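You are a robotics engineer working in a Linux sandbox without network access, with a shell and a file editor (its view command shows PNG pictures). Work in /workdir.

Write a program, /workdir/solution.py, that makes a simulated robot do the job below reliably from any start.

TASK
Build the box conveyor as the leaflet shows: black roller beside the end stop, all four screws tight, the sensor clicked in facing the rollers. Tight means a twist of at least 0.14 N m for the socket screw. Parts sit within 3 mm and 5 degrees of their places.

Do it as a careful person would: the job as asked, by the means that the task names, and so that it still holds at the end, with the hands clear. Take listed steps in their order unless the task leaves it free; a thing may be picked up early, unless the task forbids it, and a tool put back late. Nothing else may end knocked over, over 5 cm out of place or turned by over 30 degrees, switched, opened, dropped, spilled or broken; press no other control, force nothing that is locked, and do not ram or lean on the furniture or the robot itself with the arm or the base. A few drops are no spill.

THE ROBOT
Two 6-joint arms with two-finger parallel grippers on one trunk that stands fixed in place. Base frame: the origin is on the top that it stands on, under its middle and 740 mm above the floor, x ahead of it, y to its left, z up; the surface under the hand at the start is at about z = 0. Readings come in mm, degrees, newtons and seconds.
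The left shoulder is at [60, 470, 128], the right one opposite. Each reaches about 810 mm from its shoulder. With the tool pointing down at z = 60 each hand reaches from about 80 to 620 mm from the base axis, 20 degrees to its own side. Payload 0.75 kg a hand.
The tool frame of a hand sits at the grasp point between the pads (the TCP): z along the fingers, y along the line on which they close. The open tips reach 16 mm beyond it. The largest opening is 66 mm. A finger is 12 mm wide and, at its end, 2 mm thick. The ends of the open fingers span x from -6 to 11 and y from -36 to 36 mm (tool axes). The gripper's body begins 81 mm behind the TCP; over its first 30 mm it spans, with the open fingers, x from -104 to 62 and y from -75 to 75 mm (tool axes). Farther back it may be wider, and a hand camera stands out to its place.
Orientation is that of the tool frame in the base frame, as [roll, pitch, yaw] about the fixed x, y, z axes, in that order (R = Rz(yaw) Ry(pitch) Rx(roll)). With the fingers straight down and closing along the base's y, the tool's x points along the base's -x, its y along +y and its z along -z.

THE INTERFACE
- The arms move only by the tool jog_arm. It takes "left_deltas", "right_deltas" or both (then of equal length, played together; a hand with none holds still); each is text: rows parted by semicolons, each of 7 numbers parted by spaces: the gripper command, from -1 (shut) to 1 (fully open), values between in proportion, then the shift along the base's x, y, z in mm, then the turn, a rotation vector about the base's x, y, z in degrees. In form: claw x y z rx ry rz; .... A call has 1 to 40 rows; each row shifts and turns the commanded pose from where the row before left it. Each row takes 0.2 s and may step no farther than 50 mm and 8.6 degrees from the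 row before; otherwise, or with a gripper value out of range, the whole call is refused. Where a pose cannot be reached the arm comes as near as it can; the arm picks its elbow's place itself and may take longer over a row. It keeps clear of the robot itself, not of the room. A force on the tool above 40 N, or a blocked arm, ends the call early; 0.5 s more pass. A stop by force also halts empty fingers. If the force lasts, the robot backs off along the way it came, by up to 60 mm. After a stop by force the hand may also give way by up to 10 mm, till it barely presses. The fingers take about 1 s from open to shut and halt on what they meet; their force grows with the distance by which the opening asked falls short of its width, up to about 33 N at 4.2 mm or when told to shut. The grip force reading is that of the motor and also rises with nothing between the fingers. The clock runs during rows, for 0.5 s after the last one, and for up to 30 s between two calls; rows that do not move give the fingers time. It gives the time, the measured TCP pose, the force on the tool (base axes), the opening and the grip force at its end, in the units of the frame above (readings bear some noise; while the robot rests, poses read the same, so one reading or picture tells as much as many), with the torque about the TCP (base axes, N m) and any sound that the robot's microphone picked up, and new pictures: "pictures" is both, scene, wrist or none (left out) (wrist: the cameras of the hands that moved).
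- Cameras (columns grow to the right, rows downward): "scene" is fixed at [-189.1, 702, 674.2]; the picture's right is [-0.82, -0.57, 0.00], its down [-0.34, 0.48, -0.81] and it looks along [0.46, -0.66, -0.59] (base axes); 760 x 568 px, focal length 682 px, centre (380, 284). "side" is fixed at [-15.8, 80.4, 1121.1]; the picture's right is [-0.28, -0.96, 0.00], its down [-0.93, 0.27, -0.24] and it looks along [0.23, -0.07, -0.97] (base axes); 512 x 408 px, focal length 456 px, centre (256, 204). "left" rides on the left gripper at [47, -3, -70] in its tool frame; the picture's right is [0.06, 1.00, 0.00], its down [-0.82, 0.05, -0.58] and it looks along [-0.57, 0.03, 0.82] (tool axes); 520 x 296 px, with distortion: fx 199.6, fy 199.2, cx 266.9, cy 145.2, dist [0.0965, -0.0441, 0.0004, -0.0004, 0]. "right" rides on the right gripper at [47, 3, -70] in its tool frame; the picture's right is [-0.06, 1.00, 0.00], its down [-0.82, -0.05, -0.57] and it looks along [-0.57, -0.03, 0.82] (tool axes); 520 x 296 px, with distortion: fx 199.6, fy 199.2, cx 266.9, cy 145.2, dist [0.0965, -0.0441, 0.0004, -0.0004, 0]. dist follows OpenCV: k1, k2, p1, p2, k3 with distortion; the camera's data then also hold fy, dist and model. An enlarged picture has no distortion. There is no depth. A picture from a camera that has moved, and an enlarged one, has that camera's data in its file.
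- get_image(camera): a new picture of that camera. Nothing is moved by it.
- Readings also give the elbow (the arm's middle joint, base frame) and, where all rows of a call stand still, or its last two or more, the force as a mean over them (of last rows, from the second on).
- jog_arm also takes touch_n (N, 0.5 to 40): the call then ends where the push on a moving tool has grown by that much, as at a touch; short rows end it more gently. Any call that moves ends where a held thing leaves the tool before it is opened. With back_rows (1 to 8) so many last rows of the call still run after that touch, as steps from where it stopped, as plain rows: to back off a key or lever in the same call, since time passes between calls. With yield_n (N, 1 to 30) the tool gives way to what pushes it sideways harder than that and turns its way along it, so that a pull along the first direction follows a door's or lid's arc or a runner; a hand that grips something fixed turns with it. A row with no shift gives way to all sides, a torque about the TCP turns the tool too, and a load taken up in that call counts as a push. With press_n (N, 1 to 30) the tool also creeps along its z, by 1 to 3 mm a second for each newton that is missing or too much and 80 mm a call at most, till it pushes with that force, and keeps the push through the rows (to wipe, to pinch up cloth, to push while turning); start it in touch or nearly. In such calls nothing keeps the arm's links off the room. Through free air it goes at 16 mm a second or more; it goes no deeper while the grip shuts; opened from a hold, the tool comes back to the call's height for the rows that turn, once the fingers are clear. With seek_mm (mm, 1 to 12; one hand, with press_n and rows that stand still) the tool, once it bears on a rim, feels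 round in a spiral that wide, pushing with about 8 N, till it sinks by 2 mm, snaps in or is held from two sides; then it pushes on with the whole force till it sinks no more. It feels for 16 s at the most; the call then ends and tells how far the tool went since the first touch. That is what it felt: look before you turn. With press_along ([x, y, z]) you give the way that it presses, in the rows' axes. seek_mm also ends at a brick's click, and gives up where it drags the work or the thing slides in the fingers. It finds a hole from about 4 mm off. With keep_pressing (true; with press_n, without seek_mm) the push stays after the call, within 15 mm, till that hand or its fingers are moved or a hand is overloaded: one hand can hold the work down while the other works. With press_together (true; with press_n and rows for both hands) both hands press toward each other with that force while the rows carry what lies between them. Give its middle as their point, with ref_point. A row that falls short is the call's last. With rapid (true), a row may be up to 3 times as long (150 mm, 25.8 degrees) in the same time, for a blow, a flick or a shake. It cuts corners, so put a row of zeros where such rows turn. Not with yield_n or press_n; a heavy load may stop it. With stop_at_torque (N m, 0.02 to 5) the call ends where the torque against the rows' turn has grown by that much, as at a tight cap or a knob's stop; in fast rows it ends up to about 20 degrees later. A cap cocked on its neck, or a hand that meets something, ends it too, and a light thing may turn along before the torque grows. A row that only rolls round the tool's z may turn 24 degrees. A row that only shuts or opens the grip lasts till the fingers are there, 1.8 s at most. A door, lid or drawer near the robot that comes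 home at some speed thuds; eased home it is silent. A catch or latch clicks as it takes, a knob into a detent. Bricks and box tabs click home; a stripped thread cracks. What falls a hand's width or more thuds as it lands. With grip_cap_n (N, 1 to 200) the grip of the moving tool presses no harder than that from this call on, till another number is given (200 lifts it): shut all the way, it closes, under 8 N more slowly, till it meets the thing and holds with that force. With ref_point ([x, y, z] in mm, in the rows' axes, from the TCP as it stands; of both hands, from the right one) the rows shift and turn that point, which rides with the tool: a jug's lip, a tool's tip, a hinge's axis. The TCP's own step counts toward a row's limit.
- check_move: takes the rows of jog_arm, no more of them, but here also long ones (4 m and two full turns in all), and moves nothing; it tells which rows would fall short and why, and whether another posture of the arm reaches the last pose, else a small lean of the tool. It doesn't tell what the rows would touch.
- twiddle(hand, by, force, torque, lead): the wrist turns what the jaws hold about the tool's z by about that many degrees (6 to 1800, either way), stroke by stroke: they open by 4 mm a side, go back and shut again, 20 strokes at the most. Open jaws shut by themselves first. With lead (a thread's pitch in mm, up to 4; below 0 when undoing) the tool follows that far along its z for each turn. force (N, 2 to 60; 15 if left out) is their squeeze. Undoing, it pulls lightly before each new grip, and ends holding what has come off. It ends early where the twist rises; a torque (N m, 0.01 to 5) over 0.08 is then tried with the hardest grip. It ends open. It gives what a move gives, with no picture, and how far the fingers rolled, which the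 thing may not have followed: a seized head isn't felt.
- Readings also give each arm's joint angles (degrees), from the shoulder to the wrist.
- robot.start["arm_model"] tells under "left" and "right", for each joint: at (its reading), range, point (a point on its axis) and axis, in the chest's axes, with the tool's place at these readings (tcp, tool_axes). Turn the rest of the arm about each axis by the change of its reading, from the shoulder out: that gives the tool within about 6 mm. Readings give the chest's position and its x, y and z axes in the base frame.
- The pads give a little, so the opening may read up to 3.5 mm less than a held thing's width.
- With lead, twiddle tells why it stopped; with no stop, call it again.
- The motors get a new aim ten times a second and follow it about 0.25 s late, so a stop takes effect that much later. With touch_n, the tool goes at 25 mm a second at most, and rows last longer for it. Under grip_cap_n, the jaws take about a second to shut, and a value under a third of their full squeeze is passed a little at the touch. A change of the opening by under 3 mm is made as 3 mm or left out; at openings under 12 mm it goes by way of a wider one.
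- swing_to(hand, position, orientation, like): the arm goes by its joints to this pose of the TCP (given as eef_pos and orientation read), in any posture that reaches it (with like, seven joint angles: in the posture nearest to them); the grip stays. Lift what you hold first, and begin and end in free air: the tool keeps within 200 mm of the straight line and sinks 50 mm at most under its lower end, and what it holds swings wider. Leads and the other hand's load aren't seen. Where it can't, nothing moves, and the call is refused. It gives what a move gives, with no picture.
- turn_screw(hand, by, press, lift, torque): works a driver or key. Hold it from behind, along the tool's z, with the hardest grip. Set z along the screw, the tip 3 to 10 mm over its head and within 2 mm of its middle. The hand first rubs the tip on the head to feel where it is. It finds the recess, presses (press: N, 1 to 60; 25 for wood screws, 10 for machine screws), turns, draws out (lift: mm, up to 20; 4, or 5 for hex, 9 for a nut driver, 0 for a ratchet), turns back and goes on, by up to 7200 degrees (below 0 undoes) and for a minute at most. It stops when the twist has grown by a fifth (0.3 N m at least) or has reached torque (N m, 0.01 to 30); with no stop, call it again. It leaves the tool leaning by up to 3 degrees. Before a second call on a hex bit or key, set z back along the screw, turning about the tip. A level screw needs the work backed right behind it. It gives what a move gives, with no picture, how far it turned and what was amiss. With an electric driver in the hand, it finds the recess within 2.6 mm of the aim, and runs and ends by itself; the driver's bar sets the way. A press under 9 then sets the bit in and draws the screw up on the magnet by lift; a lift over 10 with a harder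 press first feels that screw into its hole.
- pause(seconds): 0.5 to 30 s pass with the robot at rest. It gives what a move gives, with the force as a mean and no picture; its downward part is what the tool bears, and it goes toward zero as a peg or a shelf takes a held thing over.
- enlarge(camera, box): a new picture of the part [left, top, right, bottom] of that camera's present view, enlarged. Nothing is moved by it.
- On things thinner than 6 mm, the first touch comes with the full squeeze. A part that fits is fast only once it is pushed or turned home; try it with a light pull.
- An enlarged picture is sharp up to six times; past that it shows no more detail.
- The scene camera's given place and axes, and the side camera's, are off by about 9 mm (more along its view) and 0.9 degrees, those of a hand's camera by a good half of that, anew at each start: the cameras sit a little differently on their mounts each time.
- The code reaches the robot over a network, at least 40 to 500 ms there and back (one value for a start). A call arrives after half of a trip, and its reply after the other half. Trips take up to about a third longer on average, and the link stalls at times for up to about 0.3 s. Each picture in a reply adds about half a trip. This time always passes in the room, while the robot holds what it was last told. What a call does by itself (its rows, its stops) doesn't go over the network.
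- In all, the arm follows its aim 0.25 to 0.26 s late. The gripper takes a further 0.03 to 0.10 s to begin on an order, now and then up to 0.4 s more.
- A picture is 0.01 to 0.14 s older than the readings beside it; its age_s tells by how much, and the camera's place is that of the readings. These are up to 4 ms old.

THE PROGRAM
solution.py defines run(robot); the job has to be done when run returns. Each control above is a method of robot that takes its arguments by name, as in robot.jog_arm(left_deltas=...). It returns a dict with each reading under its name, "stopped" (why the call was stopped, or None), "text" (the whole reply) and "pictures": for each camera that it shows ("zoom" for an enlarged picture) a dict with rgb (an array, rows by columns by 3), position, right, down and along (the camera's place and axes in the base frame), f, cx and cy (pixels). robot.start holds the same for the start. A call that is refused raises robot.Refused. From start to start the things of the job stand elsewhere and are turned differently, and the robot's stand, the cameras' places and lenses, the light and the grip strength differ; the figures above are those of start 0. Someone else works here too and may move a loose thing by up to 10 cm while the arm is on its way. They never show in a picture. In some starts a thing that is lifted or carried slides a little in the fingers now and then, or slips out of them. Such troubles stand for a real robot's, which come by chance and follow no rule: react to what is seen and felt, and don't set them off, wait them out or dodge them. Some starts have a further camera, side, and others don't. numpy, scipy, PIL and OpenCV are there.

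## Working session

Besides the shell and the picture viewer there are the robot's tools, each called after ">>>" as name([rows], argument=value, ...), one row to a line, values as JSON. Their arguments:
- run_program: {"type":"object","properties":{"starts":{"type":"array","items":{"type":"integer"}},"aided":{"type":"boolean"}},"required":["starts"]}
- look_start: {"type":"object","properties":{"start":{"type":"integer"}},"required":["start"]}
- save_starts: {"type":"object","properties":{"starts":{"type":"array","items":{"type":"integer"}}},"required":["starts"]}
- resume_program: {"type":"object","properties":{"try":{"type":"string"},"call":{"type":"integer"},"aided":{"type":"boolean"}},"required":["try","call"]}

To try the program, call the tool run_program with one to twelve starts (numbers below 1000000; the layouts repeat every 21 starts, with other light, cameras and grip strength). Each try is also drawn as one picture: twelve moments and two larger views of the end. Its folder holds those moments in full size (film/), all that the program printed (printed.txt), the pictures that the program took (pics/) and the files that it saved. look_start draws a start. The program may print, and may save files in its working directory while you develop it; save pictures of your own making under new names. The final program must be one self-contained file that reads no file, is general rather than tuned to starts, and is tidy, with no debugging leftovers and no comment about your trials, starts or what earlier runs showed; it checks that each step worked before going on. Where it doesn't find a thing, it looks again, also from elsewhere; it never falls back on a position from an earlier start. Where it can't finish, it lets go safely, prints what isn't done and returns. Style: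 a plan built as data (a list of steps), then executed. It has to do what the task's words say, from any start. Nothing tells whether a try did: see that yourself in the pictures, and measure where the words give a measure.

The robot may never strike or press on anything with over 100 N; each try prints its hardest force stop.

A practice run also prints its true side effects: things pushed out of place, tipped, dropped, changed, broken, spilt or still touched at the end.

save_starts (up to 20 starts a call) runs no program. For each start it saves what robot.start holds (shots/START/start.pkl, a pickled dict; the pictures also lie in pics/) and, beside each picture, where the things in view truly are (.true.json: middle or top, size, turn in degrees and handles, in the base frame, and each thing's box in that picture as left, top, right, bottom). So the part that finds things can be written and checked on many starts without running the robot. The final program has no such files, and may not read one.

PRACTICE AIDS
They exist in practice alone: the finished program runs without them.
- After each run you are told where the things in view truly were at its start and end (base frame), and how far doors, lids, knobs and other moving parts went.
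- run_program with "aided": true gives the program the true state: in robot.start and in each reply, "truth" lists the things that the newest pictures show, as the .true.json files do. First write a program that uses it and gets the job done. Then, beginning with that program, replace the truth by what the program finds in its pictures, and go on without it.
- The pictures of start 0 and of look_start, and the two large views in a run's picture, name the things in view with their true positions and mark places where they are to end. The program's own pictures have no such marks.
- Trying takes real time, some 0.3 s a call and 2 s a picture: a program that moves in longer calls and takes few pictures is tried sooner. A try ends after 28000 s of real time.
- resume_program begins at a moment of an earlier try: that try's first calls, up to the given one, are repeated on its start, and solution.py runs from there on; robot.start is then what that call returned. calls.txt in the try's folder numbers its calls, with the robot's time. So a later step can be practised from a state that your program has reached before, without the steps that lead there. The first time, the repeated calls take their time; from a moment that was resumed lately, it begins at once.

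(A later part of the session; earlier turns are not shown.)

```bash
cd /workdir && sed -n 260,500p src/k_job.py
```

```text
        def aim(height, x=0.0, y=0.0):
            return raised(world.frame.T @ shift(x, y) @ step.seat, height) @ turned @ arm.hold.T

        def height():
            return (arm.load()[:3, 3] - (world.frame.T @ step.seat)[:3, 3])[2]

        def measure():
            return self.measure(arm, *[apply(world.frame.T @ step.seat, ends) for ends in kind.ends])

        arm.misses += 1
        self.travel(arm, aim(kind.above + 22))
        measure()
        arm.slide(aim(kind.above + 4))
        measure()
        arm.settle(aim(kind.above + 3), 0.8, 2)
        arm.slide(aim(kind.entry + 2), pace=6, free=False)
        probe, inside = kind.entry - 7, kind.entry - 4
        arm.slide(aim(probe), pace=4, free=False)
        for radius in (2.0, 3.5):
            if height() > inside:
                circle = [aim(probe, radius * np.cos(a), radius * np.sin(a)) for a in np.radians(np.arange(0, 406, 45))]
                arm.follow([arm.joints_for(T) for T in circle + [aim(probe)]], free=False)
        if height() < inside:
            arm.slide(aim(-4), pace=4, free=False)
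            seen = measure()
            astray = np.abs(apply(arm.load(), kind.spine) - apply(world.frame.T @ step.seat @ turned, kind.spine))[:, :2].max()
            if height() < kind.play and (kind is not SCREW or (seen and astray < 3)):
                return self.accept(arm, self.let_go(arm), step)
        self.planner.failures[arm] += 1
        arm.slide(aim(kind.above + 10))
        return False

    def seat(self, step):
        """One move towards seating a part; tells whether it is seated."""
        kind, world = step.kind, self.world
        goal, arm = world.frame.T @ step.seat, self.loaded()
        if arm:
            turned = self.landing(arm, goal) if arm.spot is None and arm.misses < 3 else None
            return self.lay_down(arm) if turned is None else self.insert(arm, step, turned)
        if world.missing(kind) and (self.lost or not world.of(kind)):
            self.hunt(kind)
        if not world.of(kind):
            raise Trouble(f"no {kind.name} is in sight")
        astray = [thing for thing in world.of(kind) if np.linalg.norm(thing.T[:3, 3] - goal[:3, 3]) < 30]
        for thing in astray[:1]:
            for _ in range(2):
                arm = self.approach(thing)
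                if self.accept(arm, thing, step):
                    return True
            self.sight(arm, thing)
        return self.fetch(astray or world.of(kind))

    def reach_down(self, place, over, opening, yaws, pitches=(0,), roll=None):
        """Brings the handier arm over a place on the frame; gives it, and its pose with the fingers' ends there."""
        options, solids = [], self.world.solids([self.world.frame])
        for arm, yaw, pitch in product(self.arms, yaws, pitches):
            T = shift(*place[:3, 3]) @ down(yaw, pitch) @ shift(z=-16)
            tools = np.array([self.world.frame.T @ raised(T, dz) for dz in (0, over)])
            cost = strain(arm, tools).mean() + 30 / max(room_for(arm, tools, opening, solids).min(), 0.1) + abs(pitch) / 4
            cost += self.planner.failures[arm] * self.planner.chance.uniform(0, 4)
            options.append((cost + (0 if roll is None else abs(arm.links.joints(tools[0])[5] - roll) / 10), arm, T))
        _, arm, T = min(options, key=lambda option: option[0])
        self.planner.failures[arm] += 1
        arm.open(opening)
        self.travel(arm, raised(self.world.frame.T @ T, over))
        return arm, T

    def gauge(self, arm, step):
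        """How far the head of a screw that has been set stands over the rail."""
        frame, halfway = self.world.frame, raised(step.seat, 4)
        views = self.pictures(arm, np.vstack([corners for _, corners in SCREW.shape.placed(frame.T @ halfway)]))
        self.world.observe(views, frame)
        cover, blockers = spread(0.7, 0.7, 4, 2, 2, 0.01), self.world.blockers()
        fits = [refine(SCREW, views, frame.T @ halfway, cover, blockers, frame.T @ raised(step.seat, z)) for z in np.linspace(0, 8, 4)]
        fit = max(fits, key=lambda f: f.score)
        if not fit.good:
            self.world.take_out(step.after)
            raise Trouble("the screw cannot be made out in its hole")
        return (inv(frame.T @ step.seat) @ fit.T)[2, 3]

    def tighten(self, step):
        """Turns a screw in with the fingers; tells whether its head is down and has twice taken more than the twist asked."""
        frame = self.world.frame
        arm, T = self.reach_down(step.seat @ shift(z=6), 25, 21, range(-180, 180, 10), roll=-145)
        self.gauge(arm, step)
        arm.settle(raised(frame.T @ T, 12), 0.7, 3)
        arm.slide(raised(frame.T @ T, -3), pace=4, free=False)
        rail, sinking, proofs = arm.reading[2, 3], 1.0, 0
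        arm.slide(raised(arm.tool, 16))
        for _ in range(16):
            out = self.gauge(arm, step)
            if out < 1.3 and proofs >= 2:
                return True
            height, aside, turns = (1.8, 2.5, [12] * 24) if out < 1.3 else (out + 1.0, 1.5, [145] * 2)
            goal = frame.T @ T @ shift(-aside)
            goal = raised(goal, rail + height + sinking - arm.calibration.reading_for(goal)[2, 3])
            arm.settle(raised(goal, 6), 0.7, 3)
            arm.slide(goal, pace=4, free=False)
            arm.relax()
            arm.open(0)
            sinking += 0.6 * (rail + height - arm.reading[2, 3])
            roll, z0 = arm.q[5], arm.reading[2, 3]
            twists = self.stroke(arm, turns) if abs(arm.gap - HEAD) < 2 else []
            note('  stroke', height, 'z', z0 - rail, arm.reading[2, 3] - rail, 'gap', arm.gap, fmt(twists, 2))
            proofs += sum(felt > TIGHT + 0.04 for felt in twists) >= 2 and arm.reading[2, 3] > rail + 0.3
            arm.open(21)
            arm.slide(raised(arm.tool, 14))
            arm.roll(roll - arm.q[5])
        return False

    def stroke(self, arm, turns):
        """Rolls the gripping hand till the fingers slip round the head, or off it; gives the twists felt."""
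        twists = []
        try:
            for degrees in turns:
                if arm.gap > HEAD - 2 and sum(felt > TIGHT + 0.04 for felt in twists) < 3:
                    twists.append(arm.roll(degrees))
        except Trouble:
            if arm.gap > HEAD - 2:
                raise
        return twists

    def snapped(self):
        """Whether the sensor has been heard to snap in, and not to pop out since."""
        return [sound for sound in self.sounds if sound in ("snap", "pop")][-1:] == ["snap"]

    def click(self, step):
        """Grips the sensor low down and pushes it straight into its socket, harder and harder; tells whether it is fast."""
        if self.snapped():
            return True
        frame = self.world.frame
        arm, T = self.reach_down(step.seat @ shift(z=-3), BACK_OFF, 52, (90, -90), (0, 4, -4, 8, -8, 14, -14, 20, -20))
        self.world.observe(self.pictures(arm), frame)
        arm.slide(raised(frame.T @ T, 25))
        self.world.observe(self.pictures(arm), frame)
        goal = frame.T @ T @ shift(-2.0)
        arm.settle(raised(goal, 8), 0.7, 3)
        arm.slide(goal, pace=4)
        arm.relax()
        try:
            arm.open(0)
            if abs(arm.gap - 23) > 2:
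                self.world.take_out(step.after)
                raise Trouble("the sensor does not stand in its socket")
            q = arm.q
            for force in (5, 9, 13, 17, 22):
                if not self.snapped():
                    arm.push(q, force)
            arm.relax()
        finally:
            arm.open(52)
        arm.slide(raised(goal, BACK_OFF))
        return self.snapped()

    def clear_frame(self, step):
        """One move towards taking out what lies in the frame; tells whether it is empty."""
        if self.loaded():
            return self.lay_down(self.loaded())
        for kind in [kind for kind in PARTS if self.lost and self.world.missing(kind)]:
            self.hunt(kind)
        for thing in self.world.of(*PARTS):
            points = apply(inv(self.world.frame.T) @ thing.T, thing.kind.spine)
            if ((np.abs(points[:, 0] - 10) < 180) & (np.abs(points[:, 1]) < 70)).any():
                return self.fetch([thing], aside=True)
        return True

    def find_things(self, step):
        self.survey()
        return True

    def rest(self, step):
        for arm in self.arms:
            self.park(arm)
        return True

    def recover(self):
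        """After trouble: finds out what the hands still hold, and gets them clear."""
        for arm in self.arms:
            if arm.part:
                arm.open(0)
                if not -5.5 < arm.gap - arm.hold.width < 4:
                    self.last_seen, self.lost, arm.part = arm.tool[:3, 3], True, None
                    arm.open(arm.hold.opening)
            elif arm.opening == 0:
                arm.open(26)
            if arm.tool[2, 3] < 110:
                arm.slide(arm.links.drawn_in(raised(arm.tool, BACK_OFF), 0))

    def do(self, step):
        """Works at a step till it is done, or till it has been tried too often."""
        troubled, self.planner.failures = False, dict.fromkeys(self.arms, 0)
        for _ in range(40):
            try:
                if troubled:
                    troubled = self.recover()
                if step.after and step.after not in self.world.seated and not self.do(step.after):
                    break
                if step.action(self, step):
                    return True
            except (Trouble, self.robot.Refused) as trouble:
                print(f"{step.name}: {trouble}")
                troubled = True
        return False

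    def put_away(self, step):
        """One move towards empty hands; tells whether they are empty."""
        arm = self.loaded()
        return self.lay_down(arm) if arm else True


class Step:
    """What to do, with which kind of part, where that belongs on the frame, and which step must have seated it."""

    def __init__(self, name, action, kind=None, seat=None, after=None):
        self.name, self.action, self.kind, self.seat, self.after = name, action, kind, seat, after


def set_and_fasten(name, kind, seat, verb, action, depth):
    first = Step(f"set {name}", Job.seat, kind, raised(seat, depth))
    return first, Step(f"{verb} {name}", action, seat=seat, after=first)


HOLES = [shift(x, y, WALL_TOP + 8) for y in (RAIL_LINE, -RAIL_LINE) for x in (SCREW_AT, -SCREW_AT)]
PLAN = [
    Step("find the parts", Job.find_things),
    Step("clear the frame", Job.clear_frame),
    *[Step(f"seat steel roller {k + 1}", Job.seat, STEEL_ROLLER, shift(x, 0, 40) @ turn(z=90)) for k, x in enumerate(SLOTS[-2::-1])],
    Step("seat the black roller", Job.seat, BLACK_ROLLER, shift(SLOTS[-1], 0, 40) @ turn(z=90)),
    *[Step(f"seat rail {k + 1}", Job.seat, RAIL, shift(0, y, WALL_TOP + 7)) for k, y in enumerate((RAIL_LINE, -RAIL_LINE))],
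    *[step for k, hole in enumerate(HOLES) for step in set_and_fasten(f"screw {k + 1}", SCREW, hole, "tighten", Job.tighten, 5)],
    Step("seat the end stop", Job.seat, END_STOP, shift(END_WALL, 0, END_WALL_TOP + 16) @ turn(z=90)),
    *set_and_fasten("the sensor", SENSOR, shift(*SOCKET, 66), "click in", Job.click, 1),
    Step("take the hands away", Job.rest),
]
GIVING_UP = [Step("put down what is held", Job.put_away), PLAN[-1]]
```

```bash
cd /workdir && cat src/i_world.py
```

```text
# ---------------------------------------------------------------- the things on the table

SEATED_COVER = spread(0.7, 0.7, 0.7, 0.5, 0.5, 0.5)
FLOORS = (0, 16, 55)  # the table, the top of the holder, and the top of the frame


def sighted(view, points, blockers):
    """Which of the points a view shows."""
    ahead = (points - view.T[:3, 3]) @ view.T[:3, 2] > 20
    return ahead & view.shows(view.project(points), 1) & ~hidden(view.T[:3, 3], points, blockers)


def refine(kind, views, guess, cover, blockers, start=None):
    """Fits a kind of thing by all its edges, from a start or else from the guess and from where its colour is."""
    distance, sway = np.linalg.norm(guess[:3, 3] - views[0].T[:3, 3]), np.sqrt(cover[0, 0])
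    blur = min(np.sqrt(np.trace(cover[:3, :3])) + np.sqrt(np.trace(cover[3:, 3:])) * RAD * kind.length / 3, kind.radius) / distance

    def rough(layer, f):
        return Fit(kind.shape, views, guess, cover, blockers, layer, [w for w in (20, 12, 7, 4, 2.5) if w < 1.5 * blur * f]).T

    def best(starts):
        fits = [Fit(kind.shape, views, guess, cover, blockers, "plain", (2.5, 1.5, 1.0), T) for T in starts]
        return max(fits, key=lambda f: f.score - 0.5 * f.surprise)

    starts, sharpest = [guess if start is None else start], max(view.f for view in views)
    if start is None and blur * views[0].f > 2:
        starts.append(rough(kind.layer, views[0].f))
    if start is None and sharpest > 1.2 * views[0].f and kind.length < 60:
        starts += [rough("plain", sharpest), rough("dark" if kind is SCREW else kind.layer, sharpest)]
    fit = best(starts)
    if kind in (RAIL, *ROLLERS):
        fit = best([fit.T @ shift(x) for x in (0, 4, -4, 8, -8, 12, -12) if abs(x) < 3 * sway])
    fit.fill = 1.0
    if kind.layer not in ("plain", "wood"):
        points, covers = apply(fit.T, kind.spine), blockers + kind.shape.placed(fit.T)[1:] * (kind is SENSOR)
        values = np.hstack([v.sample(kind.layer, v.project(points)[None])[0][sighted(v, points, covers)] for v in views])
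        fit.fill = values.mean() if len(values) else 0.0
    coloured = fit.fill > 0.4 or (kind is SCREW and fit.share > 0.76 and fit.count > 50)
    fit.good = fit.share > (0.47 if kind in ROLLERS else 0.6) and fit.support > 12 and coloured
    return fit


def likeliest(kind, views, T, blockers):
    """The best fit among the lookalikes of a pose; that pose is preferred a little. A sensor that lies on its lens
    shows which end that is only by its slope, and only to a slanting view."""
    fits = [refine(kind, views, guess, kind.cover, blockers) for guess in kind.lookalikes(T)]
    telling = (kind is SENSOR) * ramp(np.linalg.norm(unit(T[:3, 3] - views[0].T[:3, 3])[:2]), 0.25, 0.4)
    slopes = [np.linalg.norm(gap_to(f.T, kind.flat(f.T))[3:]) * (kind.lowest(f.T) < 6) for f in fits]
    merits = [f.score + f.count * (0.07 * (f is fits[0]) - 0.3 * telling * ramp(slope, 4, 12)) for f, slope in zip(fits, slopes)]
    return fits[np.argmax(merits)]


def tumbled(kind, views, T, blockers):
    """The best pose for a small thing that may have turned any way at about this place."""
    cover = spread(6, 6, 6, 15, 15, 15)
    starts = [pose(T[:3, 3], axes) for axes in Rotation.random(100, 0).as_matrix()]
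    rough = sorted((Fit(kind.shape, views[:1], start, cover, blockers, kind.layer, (7, 4, 2.5)) for start in starts), key=lambda f: -f.score)
    return max((refine(kind, views, f.T, cover, blockers) for f in rough[:10]), key=lambda f: f.score).T


def faces(T, eye):
    """Whether a sensor at this pose turns its lens towards the eye."""
    return unit(apply(inv(T), eye) - LENS)[1] < -0.3


def shows_lens(view, T):
    """Whether a view shows something other than the orange housing where the lens of a sensor at this pose belongs."""
    points = apply(T, LENS + 3 * np.array([X, -X, Z, -Z]))
    return faces(T, view.T[:3, 3]) and sighted(view, points, []).all() and view.sample("orange", view.project(points)[None]).mean() < 0.3


def cradled(rest, place, T):
    """The pose in the notches of a rest at that place for a roller near T, or None if it does not lie there."""
    there = inv(place) @ T
    if abs(there[0, 3]) < rest.length / 2 - 8 and abs(there[1, 3]) < 20 and abs(there[1, 0]) > 0.98:
        return shift(*apply(place, there[0, 3] * X)[:2], 22) @ turn(z=heading(T[:3, 0]))
    return None


class Thing:
    size = 6

    def __init__(self, kind, T):
        self.kind, self.T, self.sighted, self.misses, self.confirmed = kind, T, T, 0, False

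    def adjust(self, step):
        self.T = self.T @ twist(step)

    def solids(self):
        return self.kind.bulk.placed(self.T)


class World:
    """Where the frame and the things are; every sighting also improves the calibration of the arm."""

    def __init__(self, belief, arms):
        self.belief, self.things, self.seated, self.refuted = belief, [], [], []
        self.frame = self.top = self.bare = None
        posts = Shape().cylinder(56, 0, 45, 12).cylinder(42, 0, 110, 12).cylinder(24, 0, 1000, 12)
        for arm in arms:
            base = shift(*arm.links.shoulder[:2])
            posts.cylinder(112, 0, 16, 12, T=base).cylinder(80, 0, 62, 12, T=base).cylinder(58, 0, 170, 12, T=base)
        self.room = posts.solids

    def solids(self, but=()):
        return self.room + [s for thing in self.things if thing not in but for s in thing.solids()]

    def blockers(self, but=()):
        """The solids that may hide something."""
        return self.room + [s for thing in self.things if thing not in but for s in thing.kind.shape.placed(thing.T)]

    def add(self, kind, T):
        self.things.append(Thing(kind, T))
        self.put(self.things[-1], T)
        return self.things[-1]

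    def put(self, thing, T):
        """Starts anew on a thing's pose; its height follows from what bears it, where that is plain."""
        kind, cover = thing.kind, thing.kind.cover
        if kind in ROLLERS:
            T = T @ turn(x=-np.degrees(np.arctan2(T[2, 1], T[2, 2])))
        if kind in PARTS:
            borne = self.borne(thing, T)
            if borne is None:
                T = raised(T, max(-kind.lowest(T), 0))
            else:
                T, axes = borne, adjoint(pose(axes=borne[:3, :3].T))
                cover = axes @ spread(5, 5, 0.5, 0.7, 0.7, 6) @ axes.T
        thing.T = T
        self.belief.add(thing, cover)

    def borne(self, thing, T):
        """The pose near T of a part that lies flat on the table, or of a roller in the notches of its rest."""
        kind, flat = thing.kind, thing.kind.flat(T)
        points = apply(flat, kind.spine)
        for rest in self.of(*ROLLER_RESTS) if kind in ROLLERS else ():
            if cradled(rest.kind, rest.T, T) is not None:
                return cradled(rest.kind, rest.T, T)
        under = np.vstack([points * (1, 1, 0) + z * Z for z in (2, 5)])
        near = np.abs(points - apply(T, kind.spine)).max() < (11 if kind in ROLLERS else 5.5)
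        return flat if near and clearances(under[None], 0.0, self.solids([thing])).min() > 2 else None

    def remove(self, thing):
        self.belief.drop(thing)
        self.things.remove(thing)

    def observe(self, views, thing, start=None, blockers=()):
        """Fits a thing in views that were taken at one pose; a good fit is taken in."""
        view, calibration = views[0], views[0].eye.calibration
        calibration.travel(view.reading)
        for each in views:
            each.eye.correct(each)
        H = np.zeros((6, len(self.belief.cover)))
        H[:, self.belief.slots(thing)] = np.eye(6)
        H[:, self.belief.slots(calibration)] = -adjoint(inv(thing.T) @ view.tool) @ calibration.model(view.reading)[1]
        cover = 2 * H @ self.belief.cover @ H.T
        fit = refine(thing.kind, views, thing.T, cover, self.blockers([thing]) + list(blockers), start)
        if fit.good:
            self.belief.learn(H, fit.information, (fit.information + np.linalg.inv(cover)) @ untwist(inv(thing.T) @ fit.T))
            for each in views:
                each.eye.correct(each)
        return fit

    def find_frame(self, views):
        """Finds the frame in the first views of a hand that is not yet calibrated."""
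        outline = Kind("outline", Shape().box((-178, 200), (-82, 82), (0, 1)), "grey", [], np.ones(6))
        T = Chart(views, "grey", WALL_TOP, 4, box=(60, 560, -450, 450)).matches(outline, np.eye(4), -1, 1)[0][1]
        sway, chance = np.array([18, 10, 10, 2.5, 2.5, 2]), np.random.default_rng(0)
        starts = [T @ turn(z=180 * k) @ twist(chance.normal(size=6) * sway * (k > 1)) for k in range(24)]
        frame = frame_kind()
        fits = [Fit(frame.shape, views, start, spread(*1.5 * sway), widths=(12, 7, 4, 2.5)) for start in starts]
        T = max(fits, key=lambda f: f.support - 0.6 * f.count).T
        fit = Fit(frame.shape, views[:1], T, spread(9, 9, 9, 2, 2, 2), widths=(7, 4, 2.5, 1.5))
        if fit.share < 0.65 or fit.support < 80:
            return False
        self.frame = self.frame or self.add(frame, shift(*T[:2, 3]) @ turn(z=heading(T[:3, 0])))
        return self.observe(views[:1], self.frame, fit.T).good

    def find_room(self, views):
        """Finds the table top, the wall along its right edge, and the leaflet: the largest pale patch behind the frame."""
        self.bare = Chart(views, "table", 0, 4)
        top = self.bare.largest_patch()
        self.top = cv2.convexHull(top[top[:, 0] < 610, :2].astype(np.float32))[:, 0]
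        edge = max(top[np.abs(top[:, 0] - x) < 60, 1].min() for x in (320, 440)) - 5
        self.room += Shape().box((-400, 900), (edge - 100, edge), (0, 1000)).solids
        x = self.frame.T[0, 3]
        patch = Chart(views, "grey", 0, 4, self.solids(), (x + 100, x + 360, -350, 350)).largest_patch()
        foot = patch[patch[:, 0] < patch[:, 0].min() + 60]
        T = shift(foot[:, 0].min() + 5, (foot[:, 1].min() + foot[:, 1].max()) / 2) @ turn(z=-90)
        self.room += LEAFLET.bulk.placed(Fit(LEAFLET.shape, views, T, LEAFLET.cover, self.solids(), widths=(12, 7, 4, 2)).T)

    def of(self, *kinds):
        return [thing for thing in self.things if thing.kind in kinds]

    def missing(self, kind):
        return kind.count - len(self.of(kind)) - sum(step.kind is kind for step in self.seated)

    def leads(self, views, kind, floors):
        """Where the colours suggest a thing of this kind, lying at one of these heights."""
        for floor, rest in [(floor, rest) for floor in floors for rest in kind.rests[:1 if floor else 2]]:
            level, rest = floor + 0.7 * kind.bulk.placed(rest)[0][1][:, 2].max() + 1, raised(rest, floor)
            if kind in ROLLER_RESTS:
                chart = Chart(views, kind.layer, level + 6, 4, self.room + self.frame.solids())
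                chart.values = closed(chart.values, 5)
                chart.confine(self.top, [s for thing in self.things if thing.kind.layer == "wood" for s in thing.solids()])
            else:
                chart = Chart(views, kind.layer, level, 2 if kind.length < 60 else 4, self.solids())
            yield from chart.confine(self.top, self.room).matches(kind, rest, 0.2, self.missing(kind) + (12 if kind is SCREW else 3))

    def can_rest(self, kind, T, but=()):
        """Whether a thing can be at this pose: not in the table, not in the air, and a screw on its tip only in its holder."""
        if kind is SCREW and T[2, 2] > 0.7:
            return T[2, 3] < 30 and all((np.abs(apply(inv(holder.T), T[:3, 3])[:2]) < (98, 12)).all() for holder in self.of(HOLDER))
        borne = kind.lowest(T) < 18 or clearances(apply(T, kind.spine)[None], kind.radius, self.solids(but)).min() < 5
        return kind.lowest(T) > -8 and borne

    def lies_loose(self, thing):
        """Whether a thing is small and lies on the table or on the floor of the frame."""
        return thing.kind.length < 110 and thing.kind.lowest(thing.T) < 10 and not (thing.kind is SCREW and thing.T[2, 2] > 0.7)

    def search(self, views, kind, least=0.66, floors=FLOORS[:1]):
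        """Adds the things of a kind that the views show and that are not known yet."""
        fits, solids = [], self.solids()
        for match, T in self.leads(views, kind, floors) if self.missing(kind) else ():
            near = sorted(views, key=lambda v: np.linalg.norm(v.T[:3, 3] - T[:3, 3]))
            near = [v for v in near if sighted(v, apply(raised(T, 30 * (kind.layer == "wood")), kind.spine), solids).mean() > 0.2][:5]
            for guess in kind.lookalikes(T) if near else ():
                fit = refine(kind, near, guess, kind.cover, solids)
                refuted = sum(np.linalg.norm(place - fit.T[:3, 3]) < 12 for place in self.refuted)
                if fit.good and self.can_rest(kind, fit.T) and fit.share > min(least + 0.05 * max(refuted - 1, 0), 0.8) - 0.4 * max(match - 0.5, 0):
                    load = sum(kind in ROLLER_RESTS and cradled(kind, fit.T, roller.T) is not None for roller in self.of(*ROLLERS))
                    fits.append(((fit.share - 0.45) ** 2 * fit.fill * (match + 0.3) * (1 + 2 * load), fit.T))
        for _, T in sorted(fits, key=lambda f: -f[0]):
            others = [s for thing in self.things if kind.layer != "wood" or thing.kind.layer == "wood" for s in thing.solids()]
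            taken = (clearances(apply(T, kind.spine)[:, None], 0.0, others).min(1, initial=20) < -1).mean() > 0.6
            if self.missing(kind) and not taken:
                self.add(kind, T)

    def find_all(self, views):
        """Finds the large things, improves the calibration on them, and then finds all things anew."""
        for kind in LARGE:
            self.search(views, kind)
        for view in views:
            self.tie(view)
        for thing in self.of(*LARGE):
            self.remove(thing)
        for kind in LARGE + LARGE + (SCREW,):
            self.search([view.eye.correct(view) for view in views], kind)
        for thing in self.of(*PARTS):
            self.put(thing, thing.sighted)

    def tie(self, view):
        """Observes every large thing with clear edges that a view shows well."""
        for thing in self.things:
            points = apply(raised(thing.T, 10), thing.kind.spine)
            if np.linalg.norm(thing.T[:3, 3] - view.T[:3, 3]) < 400 and thing.kind not in (SCREW, STEEL_ROLLER):
                if sighted(view, points, [] if thing is self.frame else self.solids([thing])).mean() > 0.3:
                    self.observe([view], thing)

    def confirm(self, views, thing):
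        """Fits a loose thing anew, allowing for a small move and for a mistaken turn; tells whether it is still there."""
        kind, level, blockers = thing.kind, adjoint(pose(axes=thing.T[:3, :3].T)), self.blockers([thing])
        self.belief.fade(thing, np.ones(6), level @ spread(2, 2, 0.2, 0.2, 0.2, 2) @ level.T)
        best = likeliest(kind, views, thing.T, blockers)
        if (best.share < 0.7 or not best.good) and kind.length < 110:
            other = likeliest(kind, views, tumbled(kind, views, thing.T, blockers), blockers)
            if other.good and other.share > max(best.share * best.good + 0.04, 0.72) and self.can_rest(kind, other.T, [thing]):
                best = other
        if best.good and np.abs(gap_to(thing.T, best.T)).max() > 8:
            self.put(thing, best.T)
        thing.confirmed = best.good and self.observe(views, thing, best.T).good
        return thing.confirmed

    def is_home(self, views, thing, seat):
        """Whether a part fits the pictures in its seat at least as well as when it is caught on the way in."""
        kind, T, blockers = thing.kind, self.frame.T @ seat, self.blockers([thing])
        homes = [refine(kind, views, raised(T, -depth), SEATED_COVER, blockers) for depth in ((0, 2.5, 5) if kind is SCREW else (0,))]
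        home, caught = max(homes, key=lambda f: f.score), [raised(T, kind.entry)]
        if kind.length > 60:
            caught += [raised(T, kind.entry / 2) @ turn(y=k * kind.entry / kind.length / RAD) for k in (1, -1)]
        rivals = [refine(kind, views, start, 2 * SEATED_COVER, blockers, start).score for start in caught]
        note('   home', '%.2f %d %.1f' % (home.share, home.count, home.fill), fmt(untwist(inv(T) @ home.T)), 'score %.0f' % home.score, fmt(rivals, 0))
        return home.good and home.score > max(rivals) - 0.02 * home.count and (kind is not SENSOR or shows_lens(views[-1], home.T))

    def build_in(self, thing, step):
        """From now on a part counts as a piece of the frame."""
        self.remove(thing)
        self.seated.append(step)
        self.frame.kind = frame_kind(self.seated)

    def take_out(self, step):
        """A part that was seated counts as a loose thing again."""
        self.seated.remove(step)
        self.frame.kind = frame_kind(self.seated)
        self.add(step.kind, self.frame.T @ step.seat)
```

```bash
cd /workdir && cat src/f_parts.py; cat body.py; cat rec.py
```

```text
# ---------------------------------------------------------------- the kit
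# The frame's x runs towards the end stop, its y towards the sensor socket; its origin lies between the four screws.

WALL_TOP, END_WALL_TOP, SOCKET_TOP, FLOOR = 50.0, 39.8, 55.8, 5.8
SLOTS = np.arange(-150.0, 151.0, 50.0)
RAIL_LINE, SCREW_AT, PIN_AT = 68.9, 125.0, 75.0
SOCKET, END_WALL = (25.0, 98.0), 190.1
LENS, ALONG_X = np.array([0, -13.4, 10]), turn(y=90)


def frame_wall(shape, side):
    """One of the two long walls: notches for the axles, pins and screw holes for a rail."""
    inner, back, outer = side * np.array([53.9, 61.85, 82.05])
    first, last, top, low, bevel = -177.8, 199.9, WALL_TOP, WALL_TOP - 14, WALL_TOP - 2
    shape.box((first, last), (inner, outer), (0, low), weight=0).box((first, last), (back, outer), (0, top), weight=0)
    shape.edge((first, outer, top), (last, outer, top), Z, side * Y)
    shape.edge((first, outer, 0), (last, outer, 0), -Z, side * Y, weight=0.2)
    shape.edge((first, inner, FLOOR), (180.2, inner, FLOOR), Z, -side * Y, weight=0.2)
    shape.edge((first, inner, FLOOR), (first, inner, top), -X, -side * Y, weight=0.5)
    for x, normal in ((first, -X), (last, X)):
        shape.edge((x, outer, top), (x, inner, top), Z, normal)
        shape.edge((x, outer, 0), (x, outer, top), normal, side * Y, weight=0.5)
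    for a, b in zip(np.r_[first, SLOTS + 6.2], np.r_[SLOTS - 6.2, last]):
        shape.box((a, b), (inner, back), (0, top), weight=0)
        shape.box((max(a - 1.8, first), min(b + 1.8, last)), (inner, back), (0, bevel), weight=0)
        shape.edge((a, inner, top), (b, inner, top), Z, -side * Y)
    for x in SLOTS:
        for k in (1, -1):
            slope = unit((-k, 0, 1))
            shape.edge((x + k * 6.2, inner, top), (x + k * 6.2, back, top), Z, slope)
            shape.edge((x + k * 4.4, inner, bevel), (x + k * 4.4, back, bevel), slope, -k * X)
            shape.edge((x + k * 4.4, inner, bevel), (x + k * 4.4, inner, low), -side * Y, -k * X)
        shape.edge((x - 4.4, inner, low), (x + 4.4, inner, low), Z, -side * Y)
        shape.edge((x - 6.2, back, top), (x + 6.2, back, top), Z, -side * Y)
    for k in (1, -1):
        shape.ring((k * SCREW_AT, side * RAIL_LINE, top), 4.2).ring((k * SCREW_AT, side * 30, 7.5), 4, weight=0.5)
        shape.cylinder(2.85, top, top + 8.3, 12, T=shift(k * PIN_AT, side * RAIL_LINE), creases=False)


def frame_shape():
    shape = Shape(0.05)
    for side in (1, -1):
        frame_wall(shape, side)
        shape.cylinder(3.75, END_WALL_TOP, END_WALL_TOP + 17, 12, T=shift(END_WALL, side * 30), creases=False)
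        x = END_WALL + side * 9.85
        shape.edge((x, -53.9, END_WALL_TOP), (x, 53.9, END_WALL_TOP), Z, side * X)
    shape.box((180.25, 199.9), (-53.9, 53.9), (0, END_WALL_TOP), weight=0).box((-177.8, 199.9), (-54, 54), (0, FLOOR), weight=0)
    shape.edge((-177.8, -53.9, FLOOR), (-177.8, 53.9, FLOOR), Z, -X, weight=0.5)
    shape.box((-18, 18), (-15.9, 15.9), (WALL_TOP - 14, SOCKET_TOP), T=shift(*SOCKET))
    mouth = np.c_[np.add(rectangle((-12.4, 12.4), (-10.9, 10.9)), SOCKET), np.full(4, SOCKET_TOP)]
    for a, b in zip(mouth, np.roll(mouth, -1, 0)):
        shape.edge(a, b, Z, Z)
    return shape


def frame_kind(seated=()):
    """The frame with the parts of these steps on it."""
    bulk = Shape().box((-178, 200), (54, 82), (0, WALL_TOP)).box((-178, 200), (-54, -82), (0, WALL_TOP))
    bulk.box((180, 200), (-54, 54), (0, END_WALL_TOP)).box((-178, 200), (-54, 54), (0, FLOOR))
    bulk.box((-18, 18), (-16, 16), (WALL_TOP - 14, SOCKET_TOP), T=shift(*SOCKET))
    for k, side in product((1, -1), (1, -1)):
        bulk.box((-3, 3), (-3, 3), (0, WALL_TOP + 8.5), T=shift(k * PIN_AT, side * RAIL_LINE))
    bulk.box((-4, 4), (-34, 34), (0, END_WALL_TOP + 17), T=shift(END_WALL))
    shape = frame_shape()
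    for step in seated:
        bulk.join(step.kind.bulk, step.seat)
        if step.kind.length > 60:
            shape.join(step.kind.shape, step.seat, step.kind not in ROLLERS)
    return Kind("frame", shape, "plain", [], (40, 40, 0.2, 0.05, 0.05, 10), bulk=bulk)


def finger_shape(gap):
    shape = Shape()
    for side in (1, -1):
        base, root, tip = (side * (gap / 2 + np.array(ys)) for ys in ((3.5, 25), (3.4, 18.6), (0.35, 2.0)))
        shape.prism(rectangle((-16, 18.1), root), -31, 16, upper=rectangle((-2.6, 7.5), tip), creases=False)
        shape.prism(rectangle((-27, 29), base), -48, -31, upper=rectangle((-18, 20), root), weight=0)
        shape.box((-27, 29), base, (-80, -48), weight=0)
    return shape


def roller_shape(fuzz):
    shape = Shape(fuzz).cylinder(13.9, -51.6, 51.6, T=ALONG_X, creases=False)
    return shape.cylinder(3.8, 51, 61, 12, T=ALONG_X, weight=2).cylinder(3.8, -61, -51, 12, T=ALONG_X, weight=2)


def bar_shape(length, width, height, holes):
    shape = Shape().box((-length / 2, length / 2), (-width / 2, width / 2), (-height / 2, height / 2), 2.5)
    for (x, radius), k, face in product(holes, (1, -1), (Z, -Z)):
        shape.ring(k * x * X + face * height / 2, radius, face, 2.5)
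    return shape


def sensor_shape():
    shape = Shape().box((-11.9, 11.9), (-9.85, 9.85), (-19.8, 19.8), 1.5).cylinder(6.7, 9.85, 12.7, 16, T=shift(z=10) @ turn(x=90), creases=False, weight=2)
    return shape.ring(LENS, 4.3, -Y)


def rest_shape(length):
    shape, ends = Shape(), (-length / 2, length / 2)
    return shape.box(ends, (-68, 68), (0, 6)).box(ends, (54, 64.4), (6, 27), weight=0.5).box(ends, (-54, -64.4), (6, 27), weight=0.5)


class Kind:
    """A kind of thing: its shape, its colour, the poses in which it may lie and how far these may be off."""

    def __init__(self, name, shape, layer, rests, sway, count=1, bulk=None, symmetry=180):
        self.name, self.shape, self.layer, self.rests, self.count = name, shape, layer, rests, count
        self.bulk, self.cover, self.symmetry = bulk or shape, spread(*sway), symmetry
        corners = np.vstack([c for _, c in self.bulk.solids])
        low, high = corners.min(0), corners.max(0)
        self.length, along = (high - low).max(), np.eye(3)[(high - low).argmax()]
        self.radius = np.sort(high - low)[1] / 2
        self.spine = (low + high) / 2 + np.outer(np.linspace(-1, 1, 3 + int(self.length / 20)), along) * (self.length / 2 - 0.6 * self.radius)
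        self.holds, self.turns, self.skews = [], [np.eye(4)], []

    def lowest(self, T):
        return min(corners[:, 2].min() for _, corners in self.shape.placed(T))

    def flat(self, T):
        """The nearest pose in which it lies flat on the table."""
        options = []
        for rest, turned in product(self.rests, self.turns):
            axis = np.cross((T @ turned)[:3, :3] @ rest[2, :3], Z)
            if (T @ turned)[2, :3] @ rest[2, :3] > 0:
                options.append((np.linalg.norm(axis), pose(T[:3, 3], rot(axis / RAD) @ T[:3, :3])))
        level = min(options, key=lambda option: option[0], default=(0, T))[1]
        return raised(level, -self.lowest(level))

    def lookalikes(self, T):
        """The poses that have about the same footprint as this one."""
        if self.name == "sensor":
            flips = [T @ turn(y=over) @ turn(z=roll) for over in (0, 180) for roll in (0, 90, 180, 270)]
            return [T] + [self.flat(each) if abs(self.lowest(T)) < 5 else each for each in flips[1:]]
        angles = {"screw holder": (0, 180), "roller rest": (0, 90), "screw": (0, 180)}.get(self.name, (0,))
        slips = (0, 10, -10) if self.length > 130 else (0,)
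        return [pose(T[:3, 3], rot(angle * Z) @ T[:3, :3]) @ shift(slip) for angle in angles for slip in slips]


FLAT = (6, 6, 1.5, 0.4, 0.4, 3)
LEAFLET = Kind("leaflet", Shape().box((-206, 206), (0, 2), (0, 300), T=turn(x=-28)), "plain", [], (25, 15, 2, 0.5, 0.5, 4),
               bulk=Shape().prism([(0, 0), (170, 0), (170, 270), (143, 270)], -208, 208, T=pose(axes=np.c_[Y, Z, X])))
HOLDER = Kind("screw holder", Shape().box((-98, 98), (-34, 34), (0, 6)).box((-98, 53), (-18, 18), (6, 16), weight=0.5)
              .box((53, 98), (-18, 18), (6, 42), weight=0.5).cylinder(3, 42, 60, 8, T=shift(77.5), weight=0)
              .cylinder(14.3, 60, 126, 12, T=shift(77.5), creases=False, weight=0.5), "wood", [np.eye(4)], FLAT, symmetry=360)
ROLLER_RESTS = tuple(Kind("roller rest", rest_shape(length), "wood", [np.eye(4)], FLAT) for length in (188, 140))
RAIL_REST = Kind("rail rest", Shape().box((-92, 92), (-8.5, 8.5), (0, 4)).box((92, 108), (-46, 46), (0, 12))
                 .box((-108, -92), (-46, 46), (0, 12)), "wood", [np.eye(4)], FLAT)
STEEL_ROLLER = Kind("steel roller", roller_shape(1.0), "grey", [shift(z=19)], (4, 4, 2, 0.01, 3, 4), 6)
BLACK_ROLLER = Kind("black roller", roller_shape(0.25), "black", [shift(z=19)], (4, 4, 3, 0.01, 3, 4))
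RAIL = Kind("rail", bar_shape(340, 26, 14, ((PIN_AT, 3.2), (SCREW_AT, 4.5))), "blue", [shift(z=14)], (8, 6, 6, 6, 2, 3), 2)
END_STOP = Kind("end stop", bar_shape(100, 20, 32, ((30, 4.2),)), "yellow", [shift(z=16)], (6, 6, 3, 3, 3, 6))
SENSOR = Kind("sensor", sensor_shape(), "orange", [shift(z=12.5) @ turn(x=82), shift(z=20), shift(z=10) @ turn(x=-90),
                                                   shift(z=12) @ turn(y=90), shift(z=12) @ turn(y=-90), shift(z=20) @ turn(x=180)],
              (4, 4, 4, 4, 6, 5), bulk=Shape().box((-12, 12), (-13, 13), (-20, 20)))
SCREW = Kind("screw", Shape(0.07).cylinder(6.45, 6, 13.85, 16, creases=False).cylinder(3.7, -12.9, 6, 12, creases=False).ring(13.85 * Z, 3.4),
             "speck", [shift(z=5.5) @ turn(x=81), shift(z=18)], (4, 3, 3, 8, 12, 0.01), 4, symmetry=360)
LARGE = (RAIL, STEEL_ROLLER, BLACK_ROLLER, END_STOP, SENSOR, HOLDER, RAIL_REST, *ROLLER_RESTS)
ROLLERS = (STEEL_ROLLER, BLACK_ROLLER)
PARTS = (STEEL_ROLLER, BLACK_ROLLER, RAIL, SCREW, END_STOP, SENSOR)


def fitting(kind, above, entry, play, *ends):
    """How a part goes in: the heights over its seat where it is clear of the frame and where it enters,
    how far it may seem off when it is home, and the regions to look at."""
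    kind.above, kind.entry, kind.play = above, entry, play
    kind.ends = [np.array(list(product(*ranges)), float) for ranges in ends]


for roller in ROLLERS:
    fitting(roller, 24, 13.8, 5.0, ((42, 70), (-16, 16), (8, 30)), ((-42, -70), (-16, 16), (8, 30)))
fitting(RAIL, 8.5, 8.3, 3.0, ((60, 135), (-16, 16), (-7, 20)), ((-60, -135), (-16, 16), (-7, 20)))
fitting(SCREW, 14, 14, 3.5, ((-12, 12), (-12, 12), (0, 40)))
fitting(END_STOP, 17, 17, 3.0, ((20, 55), (-14, 14), (-16, 30)), ((-20, -55), (-14, 14), (-16, 30)))
fitting(SENSOR, 9, 8.8, 3.3, ((-18, 18), (-16, 16), (-5, 36)))
import io, os
RESUME = 'RESUMEPATH'
STOP = STOPAT
SKIP = [SKIPLIST]
def _ids():
    return {k: v for k, v in globals().items() if isinstance(v, Kind) or (isinstance(v, type) and v.__module__ == Kind.__module__)} | {'PLAN%d' % k: s for k, s in enumerate(PLAN)}
def save_state(job, k, name):
    ids = {id(v): n for n, v in _ids().items()}; ids[id(job.robot)] = 'robot'
    class P(pickle.Pickler):
        def persistent_id(s, o): return ids.get(id(o))
    with open(name, 'wb') as f: P(f).dump((k, job))
def load_state(name, robot):
    ids = dict(_ids(), robot=robot)
    class U(pickle.Unpickler):
        def persistent_load(s, n): return ids[n]
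    return U(open(name, 'rb')).load()
CUR = {}
def spy(cls, name, after):
    f = getattr(cls, name)
    def g(self, *a, **k):
        r = f(self, *a, **k); after(self, r, *a, **k); return r
    setattr(cls, name, g)
def fmt(v, d=1): return ' '.join('%.*f' % (d, x) for x in v)
NAMES = {'black roller': 'brake roller', 'rail': 'guide rail', 'screw': 'socket screw', 'sensor': 'box sensor'}
def near(kind, T):
    c = [t['centre'] + [t['tilt']] for t in REC[0].truth if t['name'] == NAMES.get(kind.name, kind.name) and 'centre' in t]
    return min(c, key=lambda p: np.linalg.norm(p[:3] - T[:3, 3])) if c else None
def terr(kind, T):
    p = near(kind, T)
    return fmt(T[:3, 3] - p[:3]) if p else '-'
def where(arm):
    job, step = CUR['job'], CUR['step']
    if arm.part and step.kind is arm.part:
        S = job.world.frame.T @ step.seat; L = arm.load()
        if np.linalg.norm(L[:3, 3] - S[:3, 3]) < 70:
            e = apply(inv(job.world.frame.T), apply(L, arm.part.spine[[0, -1]])); h = apply(step.seat, arm.part.spine[[0, -1]])
            d = min((e - h, e[::-1] - h), key=np.linalg.norm)
            return 'seat ' + fmt(d.mean(0)) + ' ends ' + fmt((d[1] - d[0]) / 2)
    return 'tool ' + fmt(arm.tool[:3, 3])
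def seatpos():
    return fmt((CUR['job'].world.frame.T @ CUR['step'].seat)[:2, 3]) if CUR['step'].kind else ''
def instrument():
    spy(Arm, 'follow', lambda a, r, J, *x, **k: note('   move', a.side[0], where(a), 'miss', fmt(a.reading[:3, 3] - a.links.chain(J[-1])[1][:3, 3]), 'F', fmt(r[a.side + '_ft_force'], 0), r.get('heard') or ''))
    spy(Arm, 'push', lambda a, r, q, f: note('   push', f, fmt(a.reading[:3, 3]), a.sounds[-2:], near(SENSOR, a.tool)))
    spy(Arm, 'open', lambda a, r, o: note('   open', a.side[0], o, 'gap %.1f' % a.gap))
    spy(Job, 'measure', lambda j, r, a, *f: note('  measure', r, where(a), 'hold', fmt(untwist(inv(a.hold.T))), 'err', terr(a.part, a.load()), 'S', seatpos(), 'q', fmt(a.q[1:], 0), CUR['hand'], *CUR['fits'][-1:]))
    spy(World, 'confirm', lambda w, r, v, t, *x: note('  confirm', r, t.kind.name, fmt(t.T[:3, 3]), 'err', terr(t.kind, t.T), 'fits', *CUR['fits'][-1:]))
    spy(Job, 'gauge', lambda j, r, a, k, *x: note('  gauge', float(r), 'truth', near(SCREW, j.world.frame.T @ k.seat), 'fits', *CUR['fits'][-5:]))
    spy(World, 'search', lambda w, r, v, k, *x: k in PARTS and note('  search', k.name, len(v), [fmt(t.T[:3, 3], 0) for t in w.of(k)]))
    spy(Planner, 'first_move', lambda p, m, *x, **k: m.arm and note(" plan", m.arm.side, m.thing.kind.name, fmt(m.thing.T[:3, 3]), 'cost %.0f' % m.cost, 'tilt %.0f' % np.degrees(np.arccos(-m.tool()[2, 2] * .99999)),
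        'hold', fmt(untwist(inv(m.hold.T)), 0), 'open', m.hold.opening, 'spot', m.spot is not None and fmt(m.spot[:3, 3], 0)))
    spy(Planner, 'rake', lambda p, r, t: note(' rake', r[0].side, fmt(t.T[:3, 3]), 'way', fmt(r[2][:2, 3]), 'truth', near(t.kind, t.T)))
    f0 = refine; CUR['fits'] = []
    def refine2(kind, *a, **k):
        f = f0(kind, *a, **k); CUR['fits'] = CUR['fits'][-5:] + ['%s:%.2f/%d/%.1f' % (kind.name[:3], f.share, f.count, f.fill)]; return f
    globals()['refine'] = refine2
    globals()['print'] = lambda *a: note('!!', *a)
#EXTRA
def run(robot):
    robot = Rec(robot); REC.append(robot); instrument(); first = 0
    open('src.py', 'w').write(open(__file__).read())
    if RESUME:
        first, job = load_state(RESUME, robot)
    else: job = Job(robot)
    CUR['job'] = job; out = []
    for t in job.world.things: t.confirmed = getattr(t, 'confirmed', False)
    try:
        for k, step in enumerate(PLAN):
            if k < first or k in SKIP: continue
            if k >= STOP: break
            CUR['step'] = step; note('STEP', k, step.name); t0 = robot.t0 = robot.t
            if k: save_state(job, k, 'state%02d_%d.pkl' % (k, robot.n))
            ok = job.do(step); out.append('%d%s' % (robot.t - t0, '' if ok else 'FAIL'))
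            if not ok: break
        else: k += 1
        save_state(job, k, 'state%02d_%d_end.pkl' % (k, robot.n))
    except Exception:
        note(traceback.format_exc()); out.append('EXC')
    import builtins; builtins.print(*out)


# ---- development only
import pickle, time, traceback
def _pack(r):
    r = dict(r)
    if r.get('pictures'):
        r['pictures'] = {c: dict(p, rgb=cv2.imencode('.png', p['rgb'])[1]) for c, p in r['pictures'].items()}
    return r
class Rec:
    def __init__(s, robot):
        s._r = robot; s.start = robot.start; s.Refused = robot.Refused; s._f = open('log.pkl', 'wb'); s.n = 0; s.t = s.t0 = robot.start.get('t', 0); s.truth = []
        pickle.dump(('start', {}, _pack(robot.start)), s._f)
    def __getattr__(s, name):
        def call(**k):
            s.n += 1
            if s.t - getattr(s, 't0', 0) > 700: raise RuntimeError('step too long')
            try: r = getattr(s._r, name)(**k)
            except s.Refused as e:
                pickle.dump((name, k, {'refused': str(e)}), s._f); s._f.flush(); note('REFUSED', name, e); raise
            pickle.dump((name, k, _pack(r)), s._f); s._f.flush(); s.t = r.get('t', s.t); s.truth = r.get('truth') or s.truth
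            return r
        return call
_N = []
def note(*a):
    np.set_printoptions(precision=2, suppress=True, linewidth=200)
    if not _N: _N.append(open('notes.txt', 'w'))
    __import__('builtins').print('%d %.0fs' % (REC[0].n, REC[0].t), *['%.2f' % v if isinstance(v, float) else v for v in a], file=_N[0], flush=True)
REC = []
```

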